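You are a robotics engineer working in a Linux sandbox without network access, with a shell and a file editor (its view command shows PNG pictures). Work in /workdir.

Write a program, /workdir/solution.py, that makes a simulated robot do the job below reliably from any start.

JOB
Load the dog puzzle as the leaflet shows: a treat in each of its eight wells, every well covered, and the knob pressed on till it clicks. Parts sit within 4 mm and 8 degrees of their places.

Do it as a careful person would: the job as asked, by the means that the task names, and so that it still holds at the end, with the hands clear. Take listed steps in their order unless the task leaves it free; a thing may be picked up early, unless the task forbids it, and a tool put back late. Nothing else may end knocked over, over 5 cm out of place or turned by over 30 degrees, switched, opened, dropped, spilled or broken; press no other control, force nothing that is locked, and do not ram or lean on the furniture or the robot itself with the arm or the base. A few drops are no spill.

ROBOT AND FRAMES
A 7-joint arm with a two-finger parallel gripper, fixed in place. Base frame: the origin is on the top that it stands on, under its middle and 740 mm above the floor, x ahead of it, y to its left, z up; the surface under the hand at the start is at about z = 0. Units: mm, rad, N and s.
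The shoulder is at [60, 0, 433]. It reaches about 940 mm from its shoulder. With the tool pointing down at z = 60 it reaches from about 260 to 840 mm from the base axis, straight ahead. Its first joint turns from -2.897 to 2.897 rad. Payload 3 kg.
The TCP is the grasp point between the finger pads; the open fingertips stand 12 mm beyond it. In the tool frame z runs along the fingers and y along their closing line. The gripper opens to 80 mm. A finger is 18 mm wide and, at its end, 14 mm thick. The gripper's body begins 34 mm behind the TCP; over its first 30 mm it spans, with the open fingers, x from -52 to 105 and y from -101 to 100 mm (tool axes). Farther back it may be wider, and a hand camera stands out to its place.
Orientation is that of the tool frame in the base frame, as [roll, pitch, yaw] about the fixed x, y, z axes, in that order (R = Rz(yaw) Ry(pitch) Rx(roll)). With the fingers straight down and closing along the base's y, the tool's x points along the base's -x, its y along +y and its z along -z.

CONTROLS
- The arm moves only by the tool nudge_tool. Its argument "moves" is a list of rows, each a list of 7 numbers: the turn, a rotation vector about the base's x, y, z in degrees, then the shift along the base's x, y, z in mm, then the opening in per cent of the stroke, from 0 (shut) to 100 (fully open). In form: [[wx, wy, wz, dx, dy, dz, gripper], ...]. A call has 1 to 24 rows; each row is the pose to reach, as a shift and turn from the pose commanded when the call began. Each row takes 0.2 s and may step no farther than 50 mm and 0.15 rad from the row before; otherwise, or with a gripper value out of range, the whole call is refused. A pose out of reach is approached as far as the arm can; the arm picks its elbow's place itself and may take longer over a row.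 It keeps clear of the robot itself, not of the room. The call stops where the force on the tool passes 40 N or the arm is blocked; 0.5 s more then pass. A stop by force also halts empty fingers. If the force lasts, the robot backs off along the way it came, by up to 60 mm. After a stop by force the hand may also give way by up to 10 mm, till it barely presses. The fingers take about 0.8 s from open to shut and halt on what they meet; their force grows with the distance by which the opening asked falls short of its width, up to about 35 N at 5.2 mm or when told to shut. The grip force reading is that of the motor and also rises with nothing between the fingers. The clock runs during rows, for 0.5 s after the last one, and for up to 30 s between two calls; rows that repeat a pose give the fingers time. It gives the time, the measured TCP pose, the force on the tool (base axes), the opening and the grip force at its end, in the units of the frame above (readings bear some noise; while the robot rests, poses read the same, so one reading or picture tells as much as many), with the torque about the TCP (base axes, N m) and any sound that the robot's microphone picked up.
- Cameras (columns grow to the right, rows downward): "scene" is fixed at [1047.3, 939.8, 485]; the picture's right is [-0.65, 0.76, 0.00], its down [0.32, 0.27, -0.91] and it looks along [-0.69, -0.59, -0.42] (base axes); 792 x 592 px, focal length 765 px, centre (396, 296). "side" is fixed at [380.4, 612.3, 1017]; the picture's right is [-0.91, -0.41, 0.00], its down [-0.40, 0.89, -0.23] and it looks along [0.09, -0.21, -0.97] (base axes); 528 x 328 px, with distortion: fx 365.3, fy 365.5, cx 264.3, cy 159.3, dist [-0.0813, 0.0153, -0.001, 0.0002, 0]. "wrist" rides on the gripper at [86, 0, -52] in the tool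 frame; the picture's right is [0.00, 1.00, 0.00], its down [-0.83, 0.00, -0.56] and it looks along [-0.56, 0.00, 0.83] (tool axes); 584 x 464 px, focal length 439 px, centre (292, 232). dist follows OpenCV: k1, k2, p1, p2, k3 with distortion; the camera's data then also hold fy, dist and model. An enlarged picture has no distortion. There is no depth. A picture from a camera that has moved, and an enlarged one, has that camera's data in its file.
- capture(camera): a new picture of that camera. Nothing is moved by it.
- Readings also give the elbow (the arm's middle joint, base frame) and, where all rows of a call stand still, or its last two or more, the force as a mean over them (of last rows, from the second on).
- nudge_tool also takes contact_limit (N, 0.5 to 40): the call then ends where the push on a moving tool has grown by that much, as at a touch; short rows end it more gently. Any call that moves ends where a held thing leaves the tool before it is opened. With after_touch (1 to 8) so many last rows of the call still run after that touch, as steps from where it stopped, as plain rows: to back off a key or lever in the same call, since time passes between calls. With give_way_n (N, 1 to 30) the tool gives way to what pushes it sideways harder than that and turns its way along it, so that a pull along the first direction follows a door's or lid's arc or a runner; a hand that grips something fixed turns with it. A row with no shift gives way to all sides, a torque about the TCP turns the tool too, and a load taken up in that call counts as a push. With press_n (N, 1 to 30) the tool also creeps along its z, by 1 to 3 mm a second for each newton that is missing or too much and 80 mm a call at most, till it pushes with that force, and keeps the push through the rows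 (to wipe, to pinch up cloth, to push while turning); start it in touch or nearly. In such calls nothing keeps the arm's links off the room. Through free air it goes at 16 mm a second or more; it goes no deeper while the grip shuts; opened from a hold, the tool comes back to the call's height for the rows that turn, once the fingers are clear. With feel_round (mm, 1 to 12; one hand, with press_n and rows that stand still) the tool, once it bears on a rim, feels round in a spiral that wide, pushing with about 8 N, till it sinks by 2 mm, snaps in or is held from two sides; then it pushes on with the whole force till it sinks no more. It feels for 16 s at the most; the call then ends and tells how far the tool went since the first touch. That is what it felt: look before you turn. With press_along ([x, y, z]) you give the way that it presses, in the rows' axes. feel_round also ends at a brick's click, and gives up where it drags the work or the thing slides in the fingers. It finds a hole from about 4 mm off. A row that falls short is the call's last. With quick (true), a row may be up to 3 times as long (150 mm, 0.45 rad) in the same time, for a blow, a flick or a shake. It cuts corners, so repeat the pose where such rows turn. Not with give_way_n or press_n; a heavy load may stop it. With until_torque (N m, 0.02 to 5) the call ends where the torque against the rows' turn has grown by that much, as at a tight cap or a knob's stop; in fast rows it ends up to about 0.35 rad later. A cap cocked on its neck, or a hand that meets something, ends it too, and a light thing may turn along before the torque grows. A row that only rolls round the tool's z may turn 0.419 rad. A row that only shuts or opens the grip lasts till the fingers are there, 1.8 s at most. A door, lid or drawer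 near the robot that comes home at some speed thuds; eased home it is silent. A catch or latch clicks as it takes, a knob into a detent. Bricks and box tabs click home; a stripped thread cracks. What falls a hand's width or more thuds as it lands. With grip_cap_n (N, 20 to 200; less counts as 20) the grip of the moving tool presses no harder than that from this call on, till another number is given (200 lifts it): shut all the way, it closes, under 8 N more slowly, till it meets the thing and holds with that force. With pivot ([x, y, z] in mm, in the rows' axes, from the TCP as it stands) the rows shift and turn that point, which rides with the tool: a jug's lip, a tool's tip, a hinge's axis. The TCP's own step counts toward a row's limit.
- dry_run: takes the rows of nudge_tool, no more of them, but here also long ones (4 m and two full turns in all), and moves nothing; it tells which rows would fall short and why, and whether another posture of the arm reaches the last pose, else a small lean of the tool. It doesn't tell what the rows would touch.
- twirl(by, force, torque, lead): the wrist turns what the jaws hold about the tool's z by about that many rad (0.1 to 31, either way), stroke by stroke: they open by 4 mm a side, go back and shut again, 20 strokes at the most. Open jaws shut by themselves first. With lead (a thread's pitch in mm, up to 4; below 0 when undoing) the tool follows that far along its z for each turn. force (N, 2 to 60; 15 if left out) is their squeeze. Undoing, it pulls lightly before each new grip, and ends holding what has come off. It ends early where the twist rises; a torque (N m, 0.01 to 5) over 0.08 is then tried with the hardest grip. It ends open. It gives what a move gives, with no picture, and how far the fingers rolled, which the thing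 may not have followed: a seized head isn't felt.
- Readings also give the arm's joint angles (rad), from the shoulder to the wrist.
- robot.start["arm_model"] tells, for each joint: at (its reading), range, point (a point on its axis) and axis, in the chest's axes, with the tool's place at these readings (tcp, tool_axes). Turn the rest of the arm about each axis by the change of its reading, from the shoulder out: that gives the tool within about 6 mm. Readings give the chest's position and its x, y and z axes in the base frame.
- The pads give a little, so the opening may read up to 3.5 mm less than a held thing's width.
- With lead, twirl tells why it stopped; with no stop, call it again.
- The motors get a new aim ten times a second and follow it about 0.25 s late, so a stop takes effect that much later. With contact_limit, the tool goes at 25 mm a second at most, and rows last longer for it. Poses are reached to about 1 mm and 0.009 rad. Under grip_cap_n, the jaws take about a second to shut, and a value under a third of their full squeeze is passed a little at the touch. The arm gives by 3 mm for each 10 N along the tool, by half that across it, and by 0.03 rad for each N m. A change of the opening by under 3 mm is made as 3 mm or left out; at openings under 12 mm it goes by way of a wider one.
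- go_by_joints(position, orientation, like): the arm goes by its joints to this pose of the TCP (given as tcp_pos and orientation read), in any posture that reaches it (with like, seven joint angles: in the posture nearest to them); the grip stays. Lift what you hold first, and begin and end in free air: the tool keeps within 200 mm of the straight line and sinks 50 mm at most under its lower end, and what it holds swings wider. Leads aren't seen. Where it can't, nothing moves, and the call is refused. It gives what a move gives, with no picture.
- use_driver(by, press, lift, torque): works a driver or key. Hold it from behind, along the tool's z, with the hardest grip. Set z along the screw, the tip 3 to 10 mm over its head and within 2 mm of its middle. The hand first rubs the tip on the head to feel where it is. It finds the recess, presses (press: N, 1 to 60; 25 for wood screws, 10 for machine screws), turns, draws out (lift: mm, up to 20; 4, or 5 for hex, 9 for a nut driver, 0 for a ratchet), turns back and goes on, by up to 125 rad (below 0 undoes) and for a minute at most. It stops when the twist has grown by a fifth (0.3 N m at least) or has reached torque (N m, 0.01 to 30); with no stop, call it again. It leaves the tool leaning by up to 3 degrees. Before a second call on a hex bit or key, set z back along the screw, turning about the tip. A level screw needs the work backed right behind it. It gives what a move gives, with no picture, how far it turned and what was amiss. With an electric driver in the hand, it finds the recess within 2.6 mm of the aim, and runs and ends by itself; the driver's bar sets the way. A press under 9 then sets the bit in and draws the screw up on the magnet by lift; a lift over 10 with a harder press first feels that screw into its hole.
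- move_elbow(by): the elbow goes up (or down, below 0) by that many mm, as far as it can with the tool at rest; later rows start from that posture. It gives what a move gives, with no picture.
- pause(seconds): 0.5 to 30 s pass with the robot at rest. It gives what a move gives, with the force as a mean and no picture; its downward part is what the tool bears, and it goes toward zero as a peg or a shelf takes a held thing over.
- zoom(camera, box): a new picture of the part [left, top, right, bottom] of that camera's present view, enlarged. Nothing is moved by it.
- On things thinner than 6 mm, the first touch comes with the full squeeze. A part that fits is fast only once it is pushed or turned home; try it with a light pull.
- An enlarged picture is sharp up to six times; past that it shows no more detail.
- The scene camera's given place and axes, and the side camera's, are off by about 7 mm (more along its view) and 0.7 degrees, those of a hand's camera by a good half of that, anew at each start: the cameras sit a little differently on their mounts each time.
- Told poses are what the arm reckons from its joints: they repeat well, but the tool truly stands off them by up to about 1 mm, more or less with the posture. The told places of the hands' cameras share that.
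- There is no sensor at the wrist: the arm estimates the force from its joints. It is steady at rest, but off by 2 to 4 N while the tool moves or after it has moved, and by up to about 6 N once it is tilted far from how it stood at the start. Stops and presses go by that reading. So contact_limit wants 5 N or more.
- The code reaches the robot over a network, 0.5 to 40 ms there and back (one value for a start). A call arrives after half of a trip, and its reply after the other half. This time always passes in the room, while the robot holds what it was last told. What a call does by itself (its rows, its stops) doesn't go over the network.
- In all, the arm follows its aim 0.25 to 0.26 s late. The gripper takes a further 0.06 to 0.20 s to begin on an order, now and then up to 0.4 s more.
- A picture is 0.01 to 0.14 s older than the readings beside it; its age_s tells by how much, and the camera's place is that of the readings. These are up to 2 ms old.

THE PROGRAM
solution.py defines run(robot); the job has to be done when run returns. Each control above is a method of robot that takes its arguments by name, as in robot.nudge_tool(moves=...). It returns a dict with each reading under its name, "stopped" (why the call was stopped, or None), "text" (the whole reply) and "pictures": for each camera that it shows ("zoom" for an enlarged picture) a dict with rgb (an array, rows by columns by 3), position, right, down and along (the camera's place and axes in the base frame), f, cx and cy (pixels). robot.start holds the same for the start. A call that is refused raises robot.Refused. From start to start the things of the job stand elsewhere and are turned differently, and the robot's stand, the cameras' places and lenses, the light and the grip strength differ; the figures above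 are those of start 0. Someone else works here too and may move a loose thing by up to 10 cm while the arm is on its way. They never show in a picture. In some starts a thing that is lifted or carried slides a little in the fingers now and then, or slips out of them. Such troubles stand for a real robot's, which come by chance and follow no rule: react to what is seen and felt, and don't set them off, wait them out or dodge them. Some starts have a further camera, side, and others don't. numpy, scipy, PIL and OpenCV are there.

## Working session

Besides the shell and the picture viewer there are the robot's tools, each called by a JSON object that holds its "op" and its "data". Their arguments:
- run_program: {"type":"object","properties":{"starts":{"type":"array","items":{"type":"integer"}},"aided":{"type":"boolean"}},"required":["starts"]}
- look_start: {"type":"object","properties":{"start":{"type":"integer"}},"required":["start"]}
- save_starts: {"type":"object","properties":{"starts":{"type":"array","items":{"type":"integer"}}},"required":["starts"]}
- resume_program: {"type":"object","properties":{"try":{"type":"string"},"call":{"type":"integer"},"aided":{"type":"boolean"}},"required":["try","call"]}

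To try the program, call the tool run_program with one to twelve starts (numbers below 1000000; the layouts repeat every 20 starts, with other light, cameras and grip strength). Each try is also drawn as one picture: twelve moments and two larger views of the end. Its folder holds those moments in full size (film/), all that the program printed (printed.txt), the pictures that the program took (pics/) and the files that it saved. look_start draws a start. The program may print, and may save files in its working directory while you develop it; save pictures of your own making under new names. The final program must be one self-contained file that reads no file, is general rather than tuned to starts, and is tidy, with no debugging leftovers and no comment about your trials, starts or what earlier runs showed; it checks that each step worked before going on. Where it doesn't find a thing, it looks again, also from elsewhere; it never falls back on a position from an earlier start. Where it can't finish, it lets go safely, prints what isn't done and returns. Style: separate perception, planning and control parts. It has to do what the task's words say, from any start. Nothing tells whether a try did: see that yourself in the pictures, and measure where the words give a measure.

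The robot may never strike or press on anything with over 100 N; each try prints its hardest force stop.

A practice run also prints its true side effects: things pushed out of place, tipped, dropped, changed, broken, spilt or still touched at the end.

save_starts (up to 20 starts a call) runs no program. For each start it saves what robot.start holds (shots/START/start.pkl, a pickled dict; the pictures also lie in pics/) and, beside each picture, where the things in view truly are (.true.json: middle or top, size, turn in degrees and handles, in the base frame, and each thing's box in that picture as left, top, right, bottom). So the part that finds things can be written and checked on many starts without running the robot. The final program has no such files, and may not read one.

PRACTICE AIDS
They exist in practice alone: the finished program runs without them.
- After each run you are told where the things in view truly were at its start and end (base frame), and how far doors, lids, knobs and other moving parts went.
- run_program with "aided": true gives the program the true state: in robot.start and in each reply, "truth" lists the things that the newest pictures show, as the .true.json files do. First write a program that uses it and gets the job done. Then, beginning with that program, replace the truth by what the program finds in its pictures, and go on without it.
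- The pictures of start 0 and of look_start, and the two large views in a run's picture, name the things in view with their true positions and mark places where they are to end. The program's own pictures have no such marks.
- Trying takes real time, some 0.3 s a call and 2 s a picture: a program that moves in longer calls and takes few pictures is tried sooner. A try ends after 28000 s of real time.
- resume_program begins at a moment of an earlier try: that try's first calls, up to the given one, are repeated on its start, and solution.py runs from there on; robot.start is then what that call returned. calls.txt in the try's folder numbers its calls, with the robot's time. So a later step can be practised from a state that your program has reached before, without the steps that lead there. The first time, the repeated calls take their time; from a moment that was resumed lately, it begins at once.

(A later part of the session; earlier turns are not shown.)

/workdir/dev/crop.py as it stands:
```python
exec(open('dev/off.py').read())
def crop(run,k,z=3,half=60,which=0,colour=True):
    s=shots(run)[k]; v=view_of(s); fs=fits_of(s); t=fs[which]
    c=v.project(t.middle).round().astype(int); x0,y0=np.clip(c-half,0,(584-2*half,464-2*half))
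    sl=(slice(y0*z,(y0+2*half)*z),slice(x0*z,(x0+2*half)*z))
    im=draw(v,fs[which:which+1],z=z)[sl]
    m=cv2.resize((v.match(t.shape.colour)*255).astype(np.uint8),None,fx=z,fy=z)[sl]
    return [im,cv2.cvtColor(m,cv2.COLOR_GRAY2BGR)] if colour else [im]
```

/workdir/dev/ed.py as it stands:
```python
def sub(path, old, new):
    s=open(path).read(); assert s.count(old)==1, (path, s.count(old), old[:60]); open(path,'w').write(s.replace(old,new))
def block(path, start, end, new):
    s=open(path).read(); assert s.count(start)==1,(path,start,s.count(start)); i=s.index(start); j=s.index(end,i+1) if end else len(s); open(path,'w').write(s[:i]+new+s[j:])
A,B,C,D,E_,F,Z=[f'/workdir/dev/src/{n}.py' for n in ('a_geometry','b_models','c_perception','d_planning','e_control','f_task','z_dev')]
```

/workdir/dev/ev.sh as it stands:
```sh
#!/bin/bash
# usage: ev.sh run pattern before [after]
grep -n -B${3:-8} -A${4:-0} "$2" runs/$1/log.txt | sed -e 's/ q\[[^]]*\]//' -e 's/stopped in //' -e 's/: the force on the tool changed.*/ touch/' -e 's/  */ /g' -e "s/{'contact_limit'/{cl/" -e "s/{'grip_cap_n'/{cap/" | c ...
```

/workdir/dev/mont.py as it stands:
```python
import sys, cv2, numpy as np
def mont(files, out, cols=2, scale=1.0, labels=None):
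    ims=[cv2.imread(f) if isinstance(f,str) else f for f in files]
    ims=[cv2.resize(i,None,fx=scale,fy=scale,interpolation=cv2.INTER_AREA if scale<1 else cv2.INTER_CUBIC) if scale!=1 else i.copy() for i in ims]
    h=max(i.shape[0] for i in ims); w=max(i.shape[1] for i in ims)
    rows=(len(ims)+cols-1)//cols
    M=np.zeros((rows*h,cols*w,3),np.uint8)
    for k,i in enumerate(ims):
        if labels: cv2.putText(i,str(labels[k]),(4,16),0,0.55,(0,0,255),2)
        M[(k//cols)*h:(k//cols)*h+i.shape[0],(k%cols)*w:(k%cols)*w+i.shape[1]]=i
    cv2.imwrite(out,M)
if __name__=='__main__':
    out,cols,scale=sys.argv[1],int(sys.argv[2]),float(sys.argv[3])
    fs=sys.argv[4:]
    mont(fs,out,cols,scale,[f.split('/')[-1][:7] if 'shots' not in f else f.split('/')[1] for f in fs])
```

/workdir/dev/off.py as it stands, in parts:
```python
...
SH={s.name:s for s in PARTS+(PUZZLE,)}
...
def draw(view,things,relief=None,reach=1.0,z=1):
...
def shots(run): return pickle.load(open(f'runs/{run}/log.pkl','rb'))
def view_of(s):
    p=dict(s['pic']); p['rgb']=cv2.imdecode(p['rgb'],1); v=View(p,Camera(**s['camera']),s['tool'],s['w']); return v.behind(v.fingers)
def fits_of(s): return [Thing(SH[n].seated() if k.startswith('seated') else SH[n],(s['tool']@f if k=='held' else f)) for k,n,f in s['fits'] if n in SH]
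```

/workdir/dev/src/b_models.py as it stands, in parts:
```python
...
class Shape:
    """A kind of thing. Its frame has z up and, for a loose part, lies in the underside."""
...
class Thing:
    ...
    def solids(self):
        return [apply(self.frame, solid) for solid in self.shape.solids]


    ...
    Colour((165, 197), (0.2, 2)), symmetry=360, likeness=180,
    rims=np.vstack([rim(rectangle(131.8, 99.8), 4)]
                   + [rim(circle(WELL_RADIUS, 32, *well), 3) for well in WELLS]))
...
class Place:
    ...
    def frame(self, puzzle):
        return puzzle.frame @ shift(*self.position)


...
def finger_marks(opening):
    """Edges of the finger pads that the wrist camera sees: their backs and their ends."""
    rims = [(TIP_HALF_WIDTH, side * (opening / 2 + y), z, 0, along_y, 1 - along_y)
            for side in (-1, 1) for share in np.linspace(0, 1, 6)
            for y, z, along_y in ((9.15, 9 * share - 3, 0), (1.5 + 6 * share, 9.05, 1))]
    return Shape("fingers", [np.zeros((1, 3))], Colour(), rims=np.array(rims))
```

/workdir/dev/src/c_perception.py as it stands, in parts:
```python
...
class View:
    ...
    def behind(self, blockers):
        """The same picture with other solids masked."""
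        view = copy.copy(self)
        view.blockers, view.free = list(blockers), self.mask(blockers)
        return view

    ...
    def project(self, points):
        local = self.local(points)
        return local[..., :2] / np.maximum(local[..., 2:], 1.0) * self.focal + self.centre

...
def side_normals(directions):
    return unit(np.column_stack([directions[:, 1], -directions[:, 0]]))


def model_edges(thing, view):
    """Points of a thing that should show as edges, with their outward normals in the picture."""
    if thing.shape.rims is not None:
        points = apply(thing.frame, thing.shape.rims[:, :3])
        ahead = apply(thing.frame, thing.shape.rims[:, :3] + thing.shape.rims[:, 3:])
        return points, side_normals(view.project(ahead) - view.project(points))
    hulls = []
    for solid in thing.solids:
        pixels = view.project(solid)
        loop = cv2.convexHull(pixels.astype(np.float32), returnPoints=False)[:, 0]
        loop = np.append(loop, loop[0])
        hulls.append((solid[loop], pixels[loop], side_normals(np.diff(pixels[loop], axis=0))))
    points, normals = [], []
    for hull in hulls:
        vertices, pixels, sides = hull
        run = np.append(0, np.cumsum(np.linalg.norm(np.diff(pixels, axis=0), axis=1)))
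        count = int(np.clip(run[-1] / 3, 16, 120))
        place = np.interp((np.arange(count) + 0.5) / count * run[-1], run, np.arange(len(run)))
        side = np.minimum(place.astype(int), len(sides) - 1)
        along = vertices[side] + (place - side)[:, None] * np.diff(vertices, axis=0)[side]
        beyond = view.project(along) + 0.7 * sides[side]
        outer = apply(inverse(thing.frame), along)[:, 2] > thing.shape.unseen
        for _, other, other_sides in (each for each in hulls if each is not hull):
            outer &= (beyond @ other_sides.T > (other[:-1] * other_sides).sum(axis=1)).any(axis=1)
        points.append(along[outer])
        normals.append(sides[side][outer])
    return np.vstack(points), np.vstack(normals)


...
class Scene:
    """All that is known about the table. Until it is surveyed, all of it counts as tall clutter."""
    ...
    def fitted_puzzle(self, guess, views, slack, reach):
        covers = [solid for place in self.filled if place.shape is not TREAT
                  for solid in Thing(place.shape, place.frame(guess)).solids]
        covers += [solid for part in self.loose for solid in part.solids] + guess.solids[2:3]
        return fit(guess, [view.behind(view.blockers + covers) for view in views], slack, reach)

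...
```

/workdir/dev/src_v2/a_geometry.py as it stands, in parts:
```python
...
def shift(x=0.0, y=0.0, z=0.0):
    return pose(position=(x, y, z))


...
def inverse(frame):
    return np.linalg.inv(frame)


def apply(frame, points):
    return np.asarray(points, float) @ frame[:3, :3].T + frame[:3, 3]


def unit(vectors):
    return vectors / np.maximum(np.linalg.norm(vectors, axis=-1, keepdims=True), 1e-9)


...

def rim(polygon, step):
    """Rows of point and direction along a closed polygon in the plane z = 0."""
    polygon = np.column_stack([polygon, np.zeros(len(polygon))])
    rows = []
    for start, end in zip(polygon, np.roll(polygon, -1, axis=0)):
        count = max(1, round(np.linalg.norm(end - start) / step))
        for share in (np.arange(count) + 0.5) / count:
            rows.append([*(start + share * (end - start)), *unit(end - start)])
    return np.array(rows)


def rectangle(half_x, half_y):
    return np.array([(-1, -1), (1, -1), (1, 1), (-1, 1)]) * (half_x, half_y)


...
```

```bash
cd /workdir && W=130 dev/ev.sh 018_start58 "MISHAP the knob" 135 60 | grep "puzzle \|located\|seated bone\|seated knob\|gap" | head -22
python3 - <<'E'
exec(open('dev/crop.py').read())
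import re
ims=[]
for run in ('018_start53','018_start55','018_start56','018_start59'):
    L=open(f'runs/{run}/log.txt').read().splitlines()
    i=[i for i,l in enumerate(L) if 'treat has moved' in l][0]
    k=[int(re.findall(r'view (\d+)',l)[0]) for l in L[:i] if l.startswith(' view')][-1]
    ims.append(np.vstack(crop(run,k,z=3,half=42)))
ims.append(np.vstack(crop('018_start58',28,z=2,half=63)))
cv2.imwrite('dev/img/a.png',np.hstack(ims))
E
```

```text
724-puzzle puzzle [459.7 304.5 34. ] h179.9 t0.1 sc 0.95 d[-0. 0.1 -0.2] r[-0. -0. -0.]
728-puzzle puzzle [459.7 304.5 34. ] h179.9 t0.1 sc 0.95 d[-0. 0. 0.1] r[0. 0. 0.]
731-gap [0.1 0.2 0.7]
735-puzzle puzzle [459.9 304.5 34.3] h179.9 t0.1 sc 0.95 d[ 0.2 -0. 0.2] r[0. 0. 0.]
754-puzzle puzzle [459.9 304.4 34.2] h179.9 t0.1 sc 0.94 d[ 0.1 -0.1 -0.1] r[-0. -0. 0.]
758-puzzle puzzle [460. 304.4 34. ] h179.9 t0.1 sc 0.95 d[ 0.1 0. -0.2] r[ 0. 0. -0.]
761-gap [ 0.5 0.1 -0.3]
765-puzzle puzzle [460.1 304.1 33.9] h179.9 t0.1 sc 0.95 d[ 0.1 -0.3 -0.1] r[-0. -0. 0.]
766-seated bone bone [524.3 264.1 41.2] h-179.4 t0.6 sc 0.76 d[ 0.3 -0. 0.2] r[-0.2 0.6 0.6]
785-puzzle puzzle [459.8 301.9 34.3] h180.0 t0.1 sc 0.84 d[-0.3 -2.2 0.4] r[ 0.1 -0.1 0. ]
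789-puzzle puzzle [459.7 301.9 34.4] h180.0 t0.2 sc 0.77 d[-0.1 -0.1 0.2] r[ 0.1 -0.1 0. ]
792-gap [0.3 0.2 9.1]
797-puzzle puzzle [459.6 301.1 34.8] h180.0 t0.3 sc 0.89 d[-0.1 -0.8 0.4] r[ 0.1 -0.1 -0. ]
801-puzzle puzzle [459.2 300.2 34.8] h-179.8 t0.3 sc 0.74 d[-0.4 -0.9 -0. ] r[ 0.1 -0. 0.3]
804-gap [0.1 0.7 8.7]
809-puzzle puzzle [459.6 301.2 35. ] h180.0 t0.4 sc 0.90 d[0.4 1. 0.2] r[ 0. -0. -0.3]
813-puzzle puzzle [459.5 300.5 35.1] h-180.0 t0.4 sc 0.79 d[-0.1 -0.7 0.1] r[ 0.1 -0. 0.1]
816-gap [0.2 0.2 8.4]
821-puzzle puzzle [459.3 301.1 35.1] h180.0 t0.5 sc 0.92 d[-0.2 0.6 -0. ] r[-0. -0. -0.1]
825-puzzle puzzle [459.3 300.2 35.2] h-180.0 t0.5 sc 0.78 d[ 0. -0.8 0.2] r[ 0. -0. 0.1]
828-gap [0.4 0.6 8.3]
833-puzzle puzzle [459.5 300.9 34.9] h180.0 t0.4 sc 0.91 d[ 0.1 0.6 -0.3] r[-0.1 0. -0.1]
```

View /workdir/dev/img/a.png

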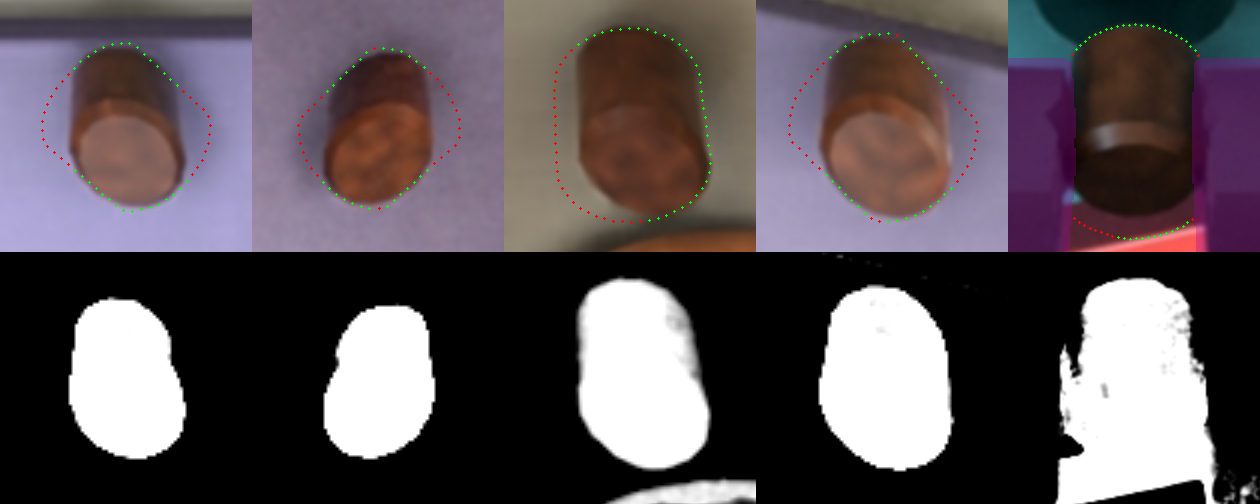

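```bash
cd /workdir && python3 - <<'E'
exec(open('dev/crop.py').read())
import re
run='018_start58'
L=open(f'runs/{run}/log.txt').read().splitlines()
ks=[int(re.findall(r'view (\d+)',l)[0]) for l in L[780:790] if l.startswith(' view')]
S=shots(run); ims=[]
for k in ks:
    v=view_of(S[k]); fs=fits_of(S[k]); P=fs[1]
    cov=[s for p in PLACES[8:-1] for s in Thing(p.shape,p.frame(P)).solids]+P.solids[2:3]+fs[0].solids
    ims.append(draw(v.behind(v.blockers+cov),[P]))
cv2.imwrite('dev/img/a.png',np.hstack(ims)); print(ks)
E
```

```text
[132, 133]
```

View /workdir/dev/img/a.png

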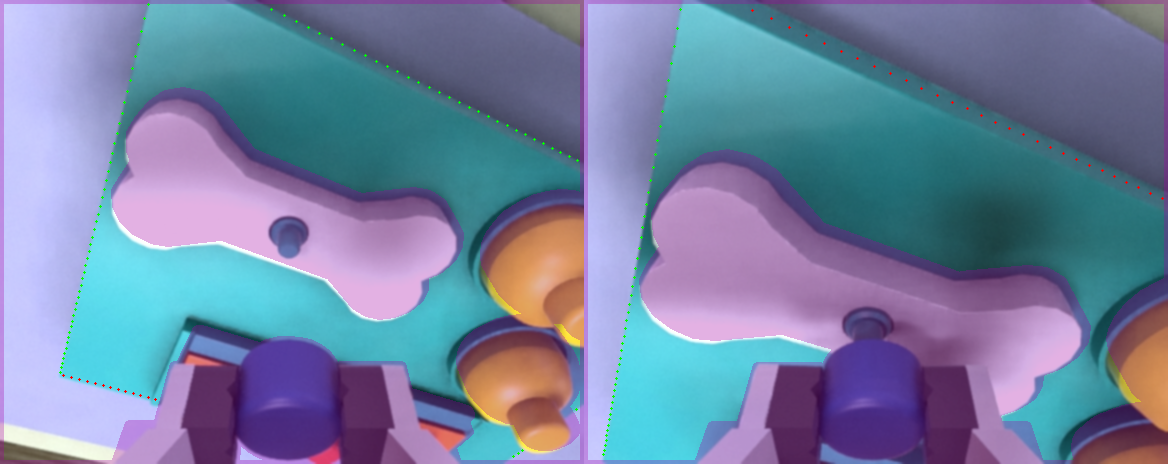

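```bash
cd /workdir && cat > dev/t_puz.py <<'E'
exec(open('dev/off.py').read())
from multiprocessing import Pool
def work(run):
    S=shots(run); out=[]; done=set()
    fr=[f for s in S[10:60] for key,n,f in s['fits'] if key=='puzzle']
    ref=fr[0].copy(); ref[:3,3]=np.median([f[:3,3] for f in fr],0)
    sc=Scene(Thing(Shape('mat',[np.zeros((1,3))],MAT_COLOUR),shift(*ref[:2,3])))
    for k,s in enumerate(S):
        keys=[key for key,n,f in s['fits']]
        seated=[key[7:] for key in keys if key.startswith('seated')]
        if len(seated)==1: done.add(seated[0])
        if 'puzzle' in keys and k>10 and (len(done)>0 or k%3==0):
            sc.filled={p for p in PLACES if p.name in done}; v=view_of(s)
            if s['held']: v=v.behind(v.fingers+Thing(SH[s['held'][0]],s['tool']@s['held'][1]).solids)
            t=sc.fitted_puzzle(Thing(PUZZLE,ref),[v],(2,2,0.4,0.1,0.1,0.7),5)
            post=apply(t.frame,(*POST,0))-apply(ref,(*POST,0))
            out.append((np.hypot(*post[:2]),t.score,len(done),run,k))
    return out
runs=['017_start41','017_start48','018_start49','018_start50','018_start54','018_start57','018_start58','017_start45']
with Pool(2) as P: R=sum(P.map(work,runs),[])
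for lo,hi in ((0,0),(1,3),(4,6),(7,8)):
    v=np.array([r[:2] for r in R if lo<=r[2]<=hi]); print(lo,hi,len(v),'err',np.round(np.percentile(v[:,0],[50,90,100]),2).tolist(),'score',np.round(np.percentile(v[:,1],[0,10,50]),2).tolist())
print([(round(r[0],1),round(r[1],2),*r[2:]) for r in sorted(R,reverse=True)[:5]])
E
python3 dev/t_puz.py
python3 - <<'E'
exec(open('/workdir/dev/ed.py').read())
block(A,'def rim(','def rectangle','''def rim(polygon, step, wall=0.0):
    """Rows of point, direction and wall height along an anticlockwise polygon at z = 0."""
    polygon = np.column_stack([polygon, np.zeros(len(polygon))])
    rows = []
    for start, end in zip(polygon, np.roll(polygon, -1, axis=0)):
        count = max(1, round(np.linalg.norm(end - start) / step))
        for share in (np.arange(count) + 0.5) / count:
            rows.append([*(start + share * (end - start)), *unit(end - start), wall])
    return np.array(rows)


''')
sub(B,'rim(rectangle(131.8, 99.8), 4)','rim(rectangle(131.8, 99.8), 4, PUZZLE_THICKNESS)')
sub(B,'z, 0, along_y, 1 - along_y)','z, 0, along_y, 1 - along_y, 0)')
block(C,'''def model_edges(thing, view):''','''    hulls = []''','''def rim_edges(thing, view):
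    """Like model_edges. Where a wall faces the camera, its foot shows better than its top."""
    places, ways, walls = np.hsplit(thing.shape.rims, (3, 6))
    eye = apply(inverse(thing.frame), view.frame[:3, 3])
    places = places - walls * UP * ((np.cross(ways, UP) * (eye - places)).sum(axis=1) > 0)[:, None]
    points, ahead = apply(thing.frame, places), apply(thing.frame, places + ways)
    return points, side_normals(view.project(ahead) - view.project(points))


def model_edges(thing, view):
    """Points of a thing that should show as edges, with their outward normals in the picture."""
    if thing.shape.rims is not None:
        return rim_edges(thing, view)
''')
E
echo NEW; python3 dev/t_puz.py
```

```text
0 0 68 err [0.3, 0.56, 0.69] score [0.58, 0.82, 0.92]
1 3 91 err [0.32, 0.7, 2.27] score [0.54, 0.7, 0.92]
4 6 73 err [0.41, 0.74, 2.26] score [0.54, 0.84, 0.92]
7 8 53 err [0.34, 0.82, 2.8] score [0.78, 0.85, 0.91]
[(np.float64(2.8), 0.86, 7, '017_start48', 93), (np.float64(2.4), 0.84, 7, '018_start57', 93), (np.float64(2.3), 0.55, 2, '018_start57', 62), (np.float64(2.3), 0.76, 4, '017_start48', 79), (np.float64(1.9), 0.81, 8, '018_start57', 95)]
NEW
0 0 68 err [0.32, 0.66, 3.29] score [0.58, 0.82, 0.92]
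1 3 91 err [0.34, 0.81, 2.27] score [0.54, 0.7, 0.91]
4 6 73 err [0.43, 0.86, 3.56] score [0.54, 0.87, 0.93]
7 8 53 err [0.45, 1.49, 3.56] score [0.78, 0.88, 0.92]
[(np.float64(3.6), 0.87, 6, '017_start48', 88), (np.float64(3.6), 0.95, 7, '018_start58', 129), (np.float64(3.3), 0.69, 0, '018_start58', 63), (np.float64(2.7), 0.92, 7, '018_start58', 159), (np.float64(2.3), 0.55, 2, '018_start57', 62)]
```

```bash
cd /workdir && ls && ls dev dev/src && wc -l dev/src/*.py && cat dev/build.py
```

```text
dev
pics
runs
shots
solution.py
start0
dev:
arm0.py
ba0.py
build.py
col.py
crop.py
dims.py
ed.py
ev.sh
fk.py
grip_exp.py
he0.npy
img
lg.py
meas.py
mini.py
mont.py
o2.py
o3.py
off.py
ortho.py
show.py
src
src_v1
src_v2
stats.py
sum.py
sv.py
t1.py
t2.py
t_cal.py
t_col.py
t_fing.py
t_fing2.py
t_flip.py
t_puz.py
t_seat.py
t_survey.py

dev/src:
a_geometry.py
b_models.py
c_perception.py
d_planning.py
e_control.py
f_task.py
z_dev.py
  137 dev/src/a_geometry.py
  197 dev/src/b_models.py
  632 dev/src/c_perception.py
  379 dev/src/d_planning.py
  143 dev/src/e_control.py
  369 dev/src/f_task.py
   40 dev/src/z_dev.py
 1897 total
import sys
src=''.join(open(f'/workdir/dev/src/{n}.py').read() for n in ('a_geometry','b_models','c_perception','d_planning','e_control','f_task'))
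if 'final' in sys.argv: src=''.join(l for l in src.splitlines(True) if not l.rstrip().endswith('#dev'))
else: src+=open('/workdir/dev/src/z_dev.py').read()
compile(src,'solution.py','exec'); open('/workdir/solution.py','w').write(src); print(src.count('\n'),'lines')
```

```bash
cd /workdir && cat dev/src/a_geometry.py dev/src/b_models.py
```

```text
"""Loads the dog treat puzzle in the leaflet's order.

Treats go into the eight wells, then come the two sliders, the stop block, the three cups, the
bone and the knob. Everything is found with the wrist camera by fitting shape models to edges.
Lengths are in mm, and poses are 4 x 4 matrices in the robot's base frame.
"""
import copy
import functools
import itertools
from dataclasses import dataclass, field, replace

import cv2
import numpy as np
from scipy import interpolate, ndimage
from scipy.spatial.transform import Rotation

# ======================================================================================
# Geometry
# ======================================================================================

IDENTITY = np.eye(4)
UP = np.array([0.0, 0.0, 1.0])


def pose(rotation=IDENTITY[:3, :3], position=(0, 0, 0)):
    result = np.eye(4)
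    result[:3, :3], result[:3, 3] = rotation, position
    return result


def shift(x=0.0, y=0.0, z=0.0):
    return pose(position=(x, y, z))


def turn(axis, degrees):
    first, second = {"x": (1, 2), "y": (2, 0), "z": (0, 1)}[axis]
    result = np.eye(4)
    result[first, first] = result[second, second] = np.cos(np.radians(degrees))
    result[second, first] = np.sin(np.radians(degrees))
    result[first, second] = -result[second, first]
    return result


def twist(vector):
    """The pose of a six-vector: a shift, then a rotation vector."""
    return pose(Rotation.from_rotvec(vector[3:]).as_matrix(), vector[:3])


def inverse(frame):
    return np.linalg.inv(frame)


def apply(frame, points):
    return np.asarray(points, float) @ frame[:3, :3].T + frame[:3, 3]


def unit(vectors):
    return vectors / np.maximum(np.linalg.norm(vectors, axis=-1, keepdims=True), 1e-9)


def rotation_between(first, second):
    return Rotation.from_matrix(second[:3, :3] @ first[:3, :3].T).as_rotvec()


def between(first, second, share):
    rotation = Rotation.from_rotvec(share * rotation_between(first, second)).as_matrix()
    return pose(rotation @ first[:3, :3], first[:3, 3] + share * (second - first)[:3, 3])


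def distance(first, second):
    return float(np.linalg.norm(first[:3, 3] - second[:3, 3]))


def tilt(frame):
    """Degrees between a frame's z axis and the vertical."""
    return float(np.degrees(np.arccos(np.clip(frame[2, 2], -1, 1))))


def heading(frame):
    return float(np.degrees(np.arctan2(frame[1, 0], frame[0, 0])))


def corners(x, y, z):
    return np.array(list(itertools.product(x, y, z)), float)


def circle(radius, count, x=0.0, y=0.0):
    angle = np.linspace(0, 2 * np.pi, count, endpoint=False)
    return np.column_stack([x + radius * np.cos(angle), y + radius * np.sin(angle)])


def lathe(profile, count=28):
    """The vertices of a round body with this (radius, height) profile."""
    return np.vstack([np.column_stack([circle(r, count), np.full(count, z)]) for r, z in profile])


def peg(radius, bottom, top, fillet):
    return lathe([(radius, bottom), (radius, top - fillet),
                  (radius - 0.3 * fillet, top - 0.3 * fillet), (radius - fillet, top)])


def slab(half_x, half_y, bottom, top, radius, chamfer=0.6):
    """The vertices of a box with round corners and broken edges."""
    post = lathe([(radius - chamfer, bottom), (radius, bottom + chamfer),
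                  (radius, top - chamfer), (radius - chamfer, top)], 12)
    x, y = half_x - radius, half_y - radius
    return np.vstack([post + place for place in corners((-x, x), (-y, y), (0,))])


def prism(polygon, bottom, top):
    return np.array([(x, y, z) for x, y in polygon for z in (bottom, top)], float)


def rim(polygon, step, wall=0.0):
    """Rows of point, direction and wall height along an anticlockwise polygon at z = 0."""
    polygon = np.column_stack([polygon, np.zeros(len(polygon))])
    rows = []
    for start, end in zip(polygon, np.roll(polygon, -1, axis=0)):
        count = max(1, round(np.linalg.norm(end - start) / step))
        for share in (np.arange(count) + 0.5) / count:
            rows.append([*(start + share * (end - start)), *unit(end - start), wall])
    return np.array(rows)


def rectangle(half_x, half_y):
    return np.array([(-1, -1), (1, -1), (1, 1), (-1, 1)]) * (half_x, half_y)


def ramp(values, zero, one):
    """A soft threshold that goes from 0 at one value to 1 at the other."""
    return np.clip((values - zero) / (one - zero), 0, 1)


def disc(radius):
    return cv2.getStructuringElement(cv2.MORPH_ELLIPSE, (2 * radius + 1, 2 * radius + 1))


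# ======================================================================================
# Models of the puzzle and of the robot
# ======================================================================================

@dataclass(frozen=True)
class Colour:
    """Ranges of hue (degrees), saturation and brightness, the mat's brightness being about 1."""
    hue: tuple = (-180, 180)
    saturation: tuple = (-1, 2)
    brightness: tuple = (0, 9)
    chroma: tuple = (-1, 9)     # saturation times brightness


@dataclass(frozen=True)
class Grip:
    """A place for the fingers on a part's z axis."""
    headings: tuple             # closing directions in degrees; none if the place is round
    width: float
    floor: float                # the fingertips stay above this height of the part
    spare: float = 3.0          # how much higher it can still be held
    play: float = 0.0           # how far off the axis it can be held
    cost: float = 0.0

    @property
    def height(self):
        """Where the middle of the pads then is."""
        return self.floor + TIP_LENGTH - PAD_MIDDLE


@dataclass(eq=False)
class Shape:
    """A kind of thing. Its frame has z up and, for a loose part, lies in the underside."""
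    name: str
    solids: list                # convex pieces, as vertices
    colour: Colour
    symmetry: float = 0.0       # the least turn about z that changes nothing; 0 if it is round
    likeness: float = 0.0       # the least turn about z that keeps its footprint nearly the same
    count: int = 1
    grips: tuple = ()
    entry: float = 0.0          # the height over its place at which it is just free of the puzzle
    sunk: float = 0.0           # how much of its height the puzzle hides when it is in place
    rims: np.ndarray = None     # edges to fit in place of the silhouette
    unseen: float = -np.inf     # its outline below this height isn't fitted

    def __post_init__(self):
        self.vertices = np.vstack(self.solids)
        self.height = self.vertices[:, 2].max()
        self.radius = np.linalg.norm(self.vertices[:, :2], axis=1).max()
        self.middle = np.array([0.0, 0.0, (self.height + self.vertices[:, 2].min()) / 2])

    @property
    def reversible(self):
        """Whether it is the same upside down."""
        return self.name in ("treat", "bone")

    def seated(self):
        """What shows of the part when it is in its place."""
        solids = [np.maximum(solid, (-np.inf, -np.inf, self.sunk))
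                  for solid in self.solids if solid[:, 2].max() > self.sunk]
        return replace(self, solids=solids, unseen=self.sunk + 1 if self.sunk else -np.inf)


@dataclass(eq=False)
class Thing:
    shape: Shape
    frame: np.ndarray
    score: float = 0.0          # the share of its edges that the pictures bear out

    @property
    def middle(self):
        return apply(self.frame, self.shape.middle)

    @property
    def solids(self):
        return [apply(self.frame, solid) for solid in self.shape.solids]


MAT_TOP = 8.0
MAT_COLOUR = Colour((232, 290), (0.1, 0.4), (0.25, 9))
MAT_BALANCE = np.array([0.96, 0.91, 1.13])

# The puzzle's frame lies in its top face, with x to the right and y up as the leaflet draws it.
PUZZLE_THICKNESS = 26.0
PUZZLE_TOP = MAT_TOP + PUZZLE_THICKNESS
WELL_RADIUS, WELL_DEPTH = 14.0, 20.0
TRACK_Y, TRACK_HEIGHT, SLIDE = -60.0, 9.5, 53.2
RING_HEIGHT = 6.5
BONE_WELLS = [(-101.0, 40.0), (-27.0, 40.0)]
CUP_WELLS = [(36.0, 66.0), (97.0, 66.0), (66.5, 8.0)]
TRACK_WELLS = [(-52.8, TRACK_Y), (0.0, TRACK_Y), (52.8, TRACK_Y)]
WELLS = BONE_WELLS + TRACK_WELLS + CUP_WELLS
POST, POST_SHOULDER, POST_TOP = (-64.0, 40.0), 15.0, 26.0

PUZZLE = Shape(
    "puzzle",
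    [prism(rectangle(132, 100), -PUZZLE_THICKNESS, 0),
     prism(rectangle(84.5, 29.5) + (0, TRACK_Y), 0, TRACK_HEIGHT),
     prism(circle(6.5, 12, *POST), 0, POST_TOP)]
    + [prism(circle(28, 24, *well), 0, RING_HEIGHT) for well in CUP_WELLS],
    Colour((165, 197), (0.2, 2)), symmetry=360, likeness=180,
    rims=np.vstack([rim(rectangle(131.8, 99.8), 4, PUZZLE_THICKNESS)]
                   + [rim(circle(WELL_RADIUS, 32, *well), 3) for well in WELLS]))

TREAT = Shape(
    "treat", [lathe([(6.9, 0), (8.3, 1.4), (8.3, 14.6), (6.9, 16)])],
    Colour((-45, 26), (0.14, 2), (0.02, 9), (-1, 0.58)), count=8, grips=(Grip((), 16.6, 5.5),))

SLIDER = Shape(
    "slider", [slab(25, 23, 0, 4.4, 2.8), slab(25, 17.2, 3, 11, 1.2), slab(7, 11, 9, 27, 2.5)],
    Colour((14, 37), (0.3, 2), (0.2, 9)), symmetry=180, likeness=90, count=2,
    grips=(Grip((0, 180), 14, 13, 6, play=6), Grip((90, 270), 22, 13, 6, play=3, cost=1)),
    entry=TRACK_HEIGHT, sunk=7.0)

BLOCK = Shape(
    "stop block", [slab(25.8, 22.8, 0, 16, 2.8), peg(9, 14, 32, 2.7)],
    Colour((-14, 10), (0.26, 2), (0.15, 9)), symmetry=180, likeness=90,
    grips=(Grip((), 18, 18, 5),), entry=11.0, sunk=8.5)

CUP = Shape(
    "cup", [lathe([(23.6, 0), (23.6, 14), (22.5, 18), (20.4, 23), (17.7, 26), (12, 29)]),
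            peg(10.5, 25, 44, 2.9)],
    Colour((37, 64), (0.4, 2), (0.15, 9)), count=3, grips=(Grip((), 21, 30.5, 5),),
    entry=RING_HEIGHT, sunk=4.5)

BONE_LOBE = np.array([(56.5, 0), (60, 5.2), (61.3, 11.2), (60, 17.2), (56.4, 22.4), (51.2, 25.8),
                      (45, 26.9), (39, 25.4), (33, 21), (22, 15), (22, -2), (50, -2)])
BONE = Shape(
    "bone", [prism(rectangle(26, 15), 0, 14)]
    + [prism(BONE_LOBE * mirror, 0, 14) for mirror in rectangle(1, 1)],
    Colour(saturation=(-1, 0.115), brightness=(0.45, 9)), symmetry=180, likeness=180,
    grips=(Grip((90, 270), 30, 3, 4, play=8),), entry=POST_TOP)

KNOB = Shape(
    "knob", [np.vstack([lathe([(11.1, 0)]), peg(11.8, 0.7, 17.2, 2.7)])],
    Colour((208, 238), (0.33, 2), (0.12, 9)), grips=(Grip((), 23.6, 3.5, 5),),
    entry=POST_TOP - POST_SHOULDER)

PARTS = (CUP, BLOCK, SLIDER, BONE, KNOB, TREAT)


@dataclass(eq=False)
class Place:
    """Where a part belongs in the puzzle's frame. It is lowered short of there by its slide."""
    name: str
    shape: Shape
    position: tuple
    slide: float = 0.0

    def frame(self, puzzle):
        return puzzle.frame @ shift(*self.position)


PLACES = ([Place(f"treat {number}", TREAT, (*well, -WELL_DEPTH))
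           for number, well in enumerate(WELLS, 1)]
          + [Place("left slider", SLIDER, (-SLIDE, TRACK_Y, 0), -SLIDE),
             Place("right slider", SLIDER, (SLIDE, TRACK_Y, 0), SLIDE),
             Place("stop block", BLOCK, (0, TRACK_Y, 0))]
          + [Place(f"cup {number}", CUP, (*well, 0)) for number, well in enumerate(CUP_WELLS, 1)]
          + [Place("bone", BONE, (*POST, 0)), Place("knob", KNOB, (*POST, POST_SHOULDER))])

SHOULDER = np.array([60.0, 0.0, 433.0])
UPPER_ARM, FOREARM, FOREARM_SKEW = 326.6, 392.8, 12.1
WRIST_OFFSET, WRIST_TO_TCP = 88.0, 207.0
WRIST_RADIUS, WRIST_SIDES = 60.0, (-55.0, 125.0)    # its housing stands out to the arm's left
LEAST_BEND = -29.0                          # of the hand against the forearm, in degrees
LEAST_STRETCH, MOST_STRETCH = 212.0, 718.0  # from the shoulder to the wrist
LEAST_ROLL, MOST_ROLL = -105.0, 195.0
STAND = Thing(Shape("stand", [corners((-210, 146), (-135, 213), (0, 100)),
                              prism(circle(85, 16, 60, 0), 0, 520),
                              prism(circle(45, 16, -165, 165), 0, 1000)], Colour()), IDENTITY)
CAMERA_MOUNT = pose(np.column_stack([(0, 1, 0), (-0.8273, 0, -0.5618), (-0.5618, 0, 0.8273)]),
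                    (86.4, 0, -52))
FULL_OPENING = 80.0
TIP_LENGTH, TIP_HALF_WIDTH, TIP_THICKNESS, PAD_MIDDLE = 12.0, 9.0, 14.0, 3.0
HAND_BODY = [((-22, 22), (-101, 101), (-60, -34)), ((-32, 32), (-104, 104), (-110, -60)),
             ((-52, -28), (-17, 17), (-84, -47)), ((80, 98), (-14, 14), (-75, -45)),
             ((30, 110), (-14, 14), (-100, -62)), ((-48, 48), (-88, 55), (-150, -110)),
             ((-55, 55), (-55, 55), (-260, -150))]


def finger_boxes(opening):
    """The x, y and z ranges of the fingers' pieces in the tool frame."""
    pieces = [(5.5, (0, TIP_THICKNESS), (9, TIP_LENGTH)),
              (TIP_HALF_WIDTH, (0, TIP_THICKNESS), (-6, 9.3)),
              (10.5, (5, 19), (-15, -6)), (10.5, (10, 26), (-34, -15))]
    return [((-half, half), tuple(side * (opening / 2 + y) for y in across), along)
            for side in (-1, 1) for half, across, along in pieces]


def finger_marks(opening):
    """Edges of the finger pads that the wrist camera sees: their backs and their ends."""
    rims = [(TIP_HALF_WIDTH, side * (opening / 2 + y), z, 0, along_y, 1 - along_y, 0)
            for side in (-1, 1) for share in np.linspace(0, 1, 6)
            for y, z, along_y in ((9.15, 9 * share - 3, 0), (1.5 + 6 * share, 9.05, 1))]
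    return Shape("fingers", [np.zeros((1, 3))], Colour(), rims=np.array(rims))
```

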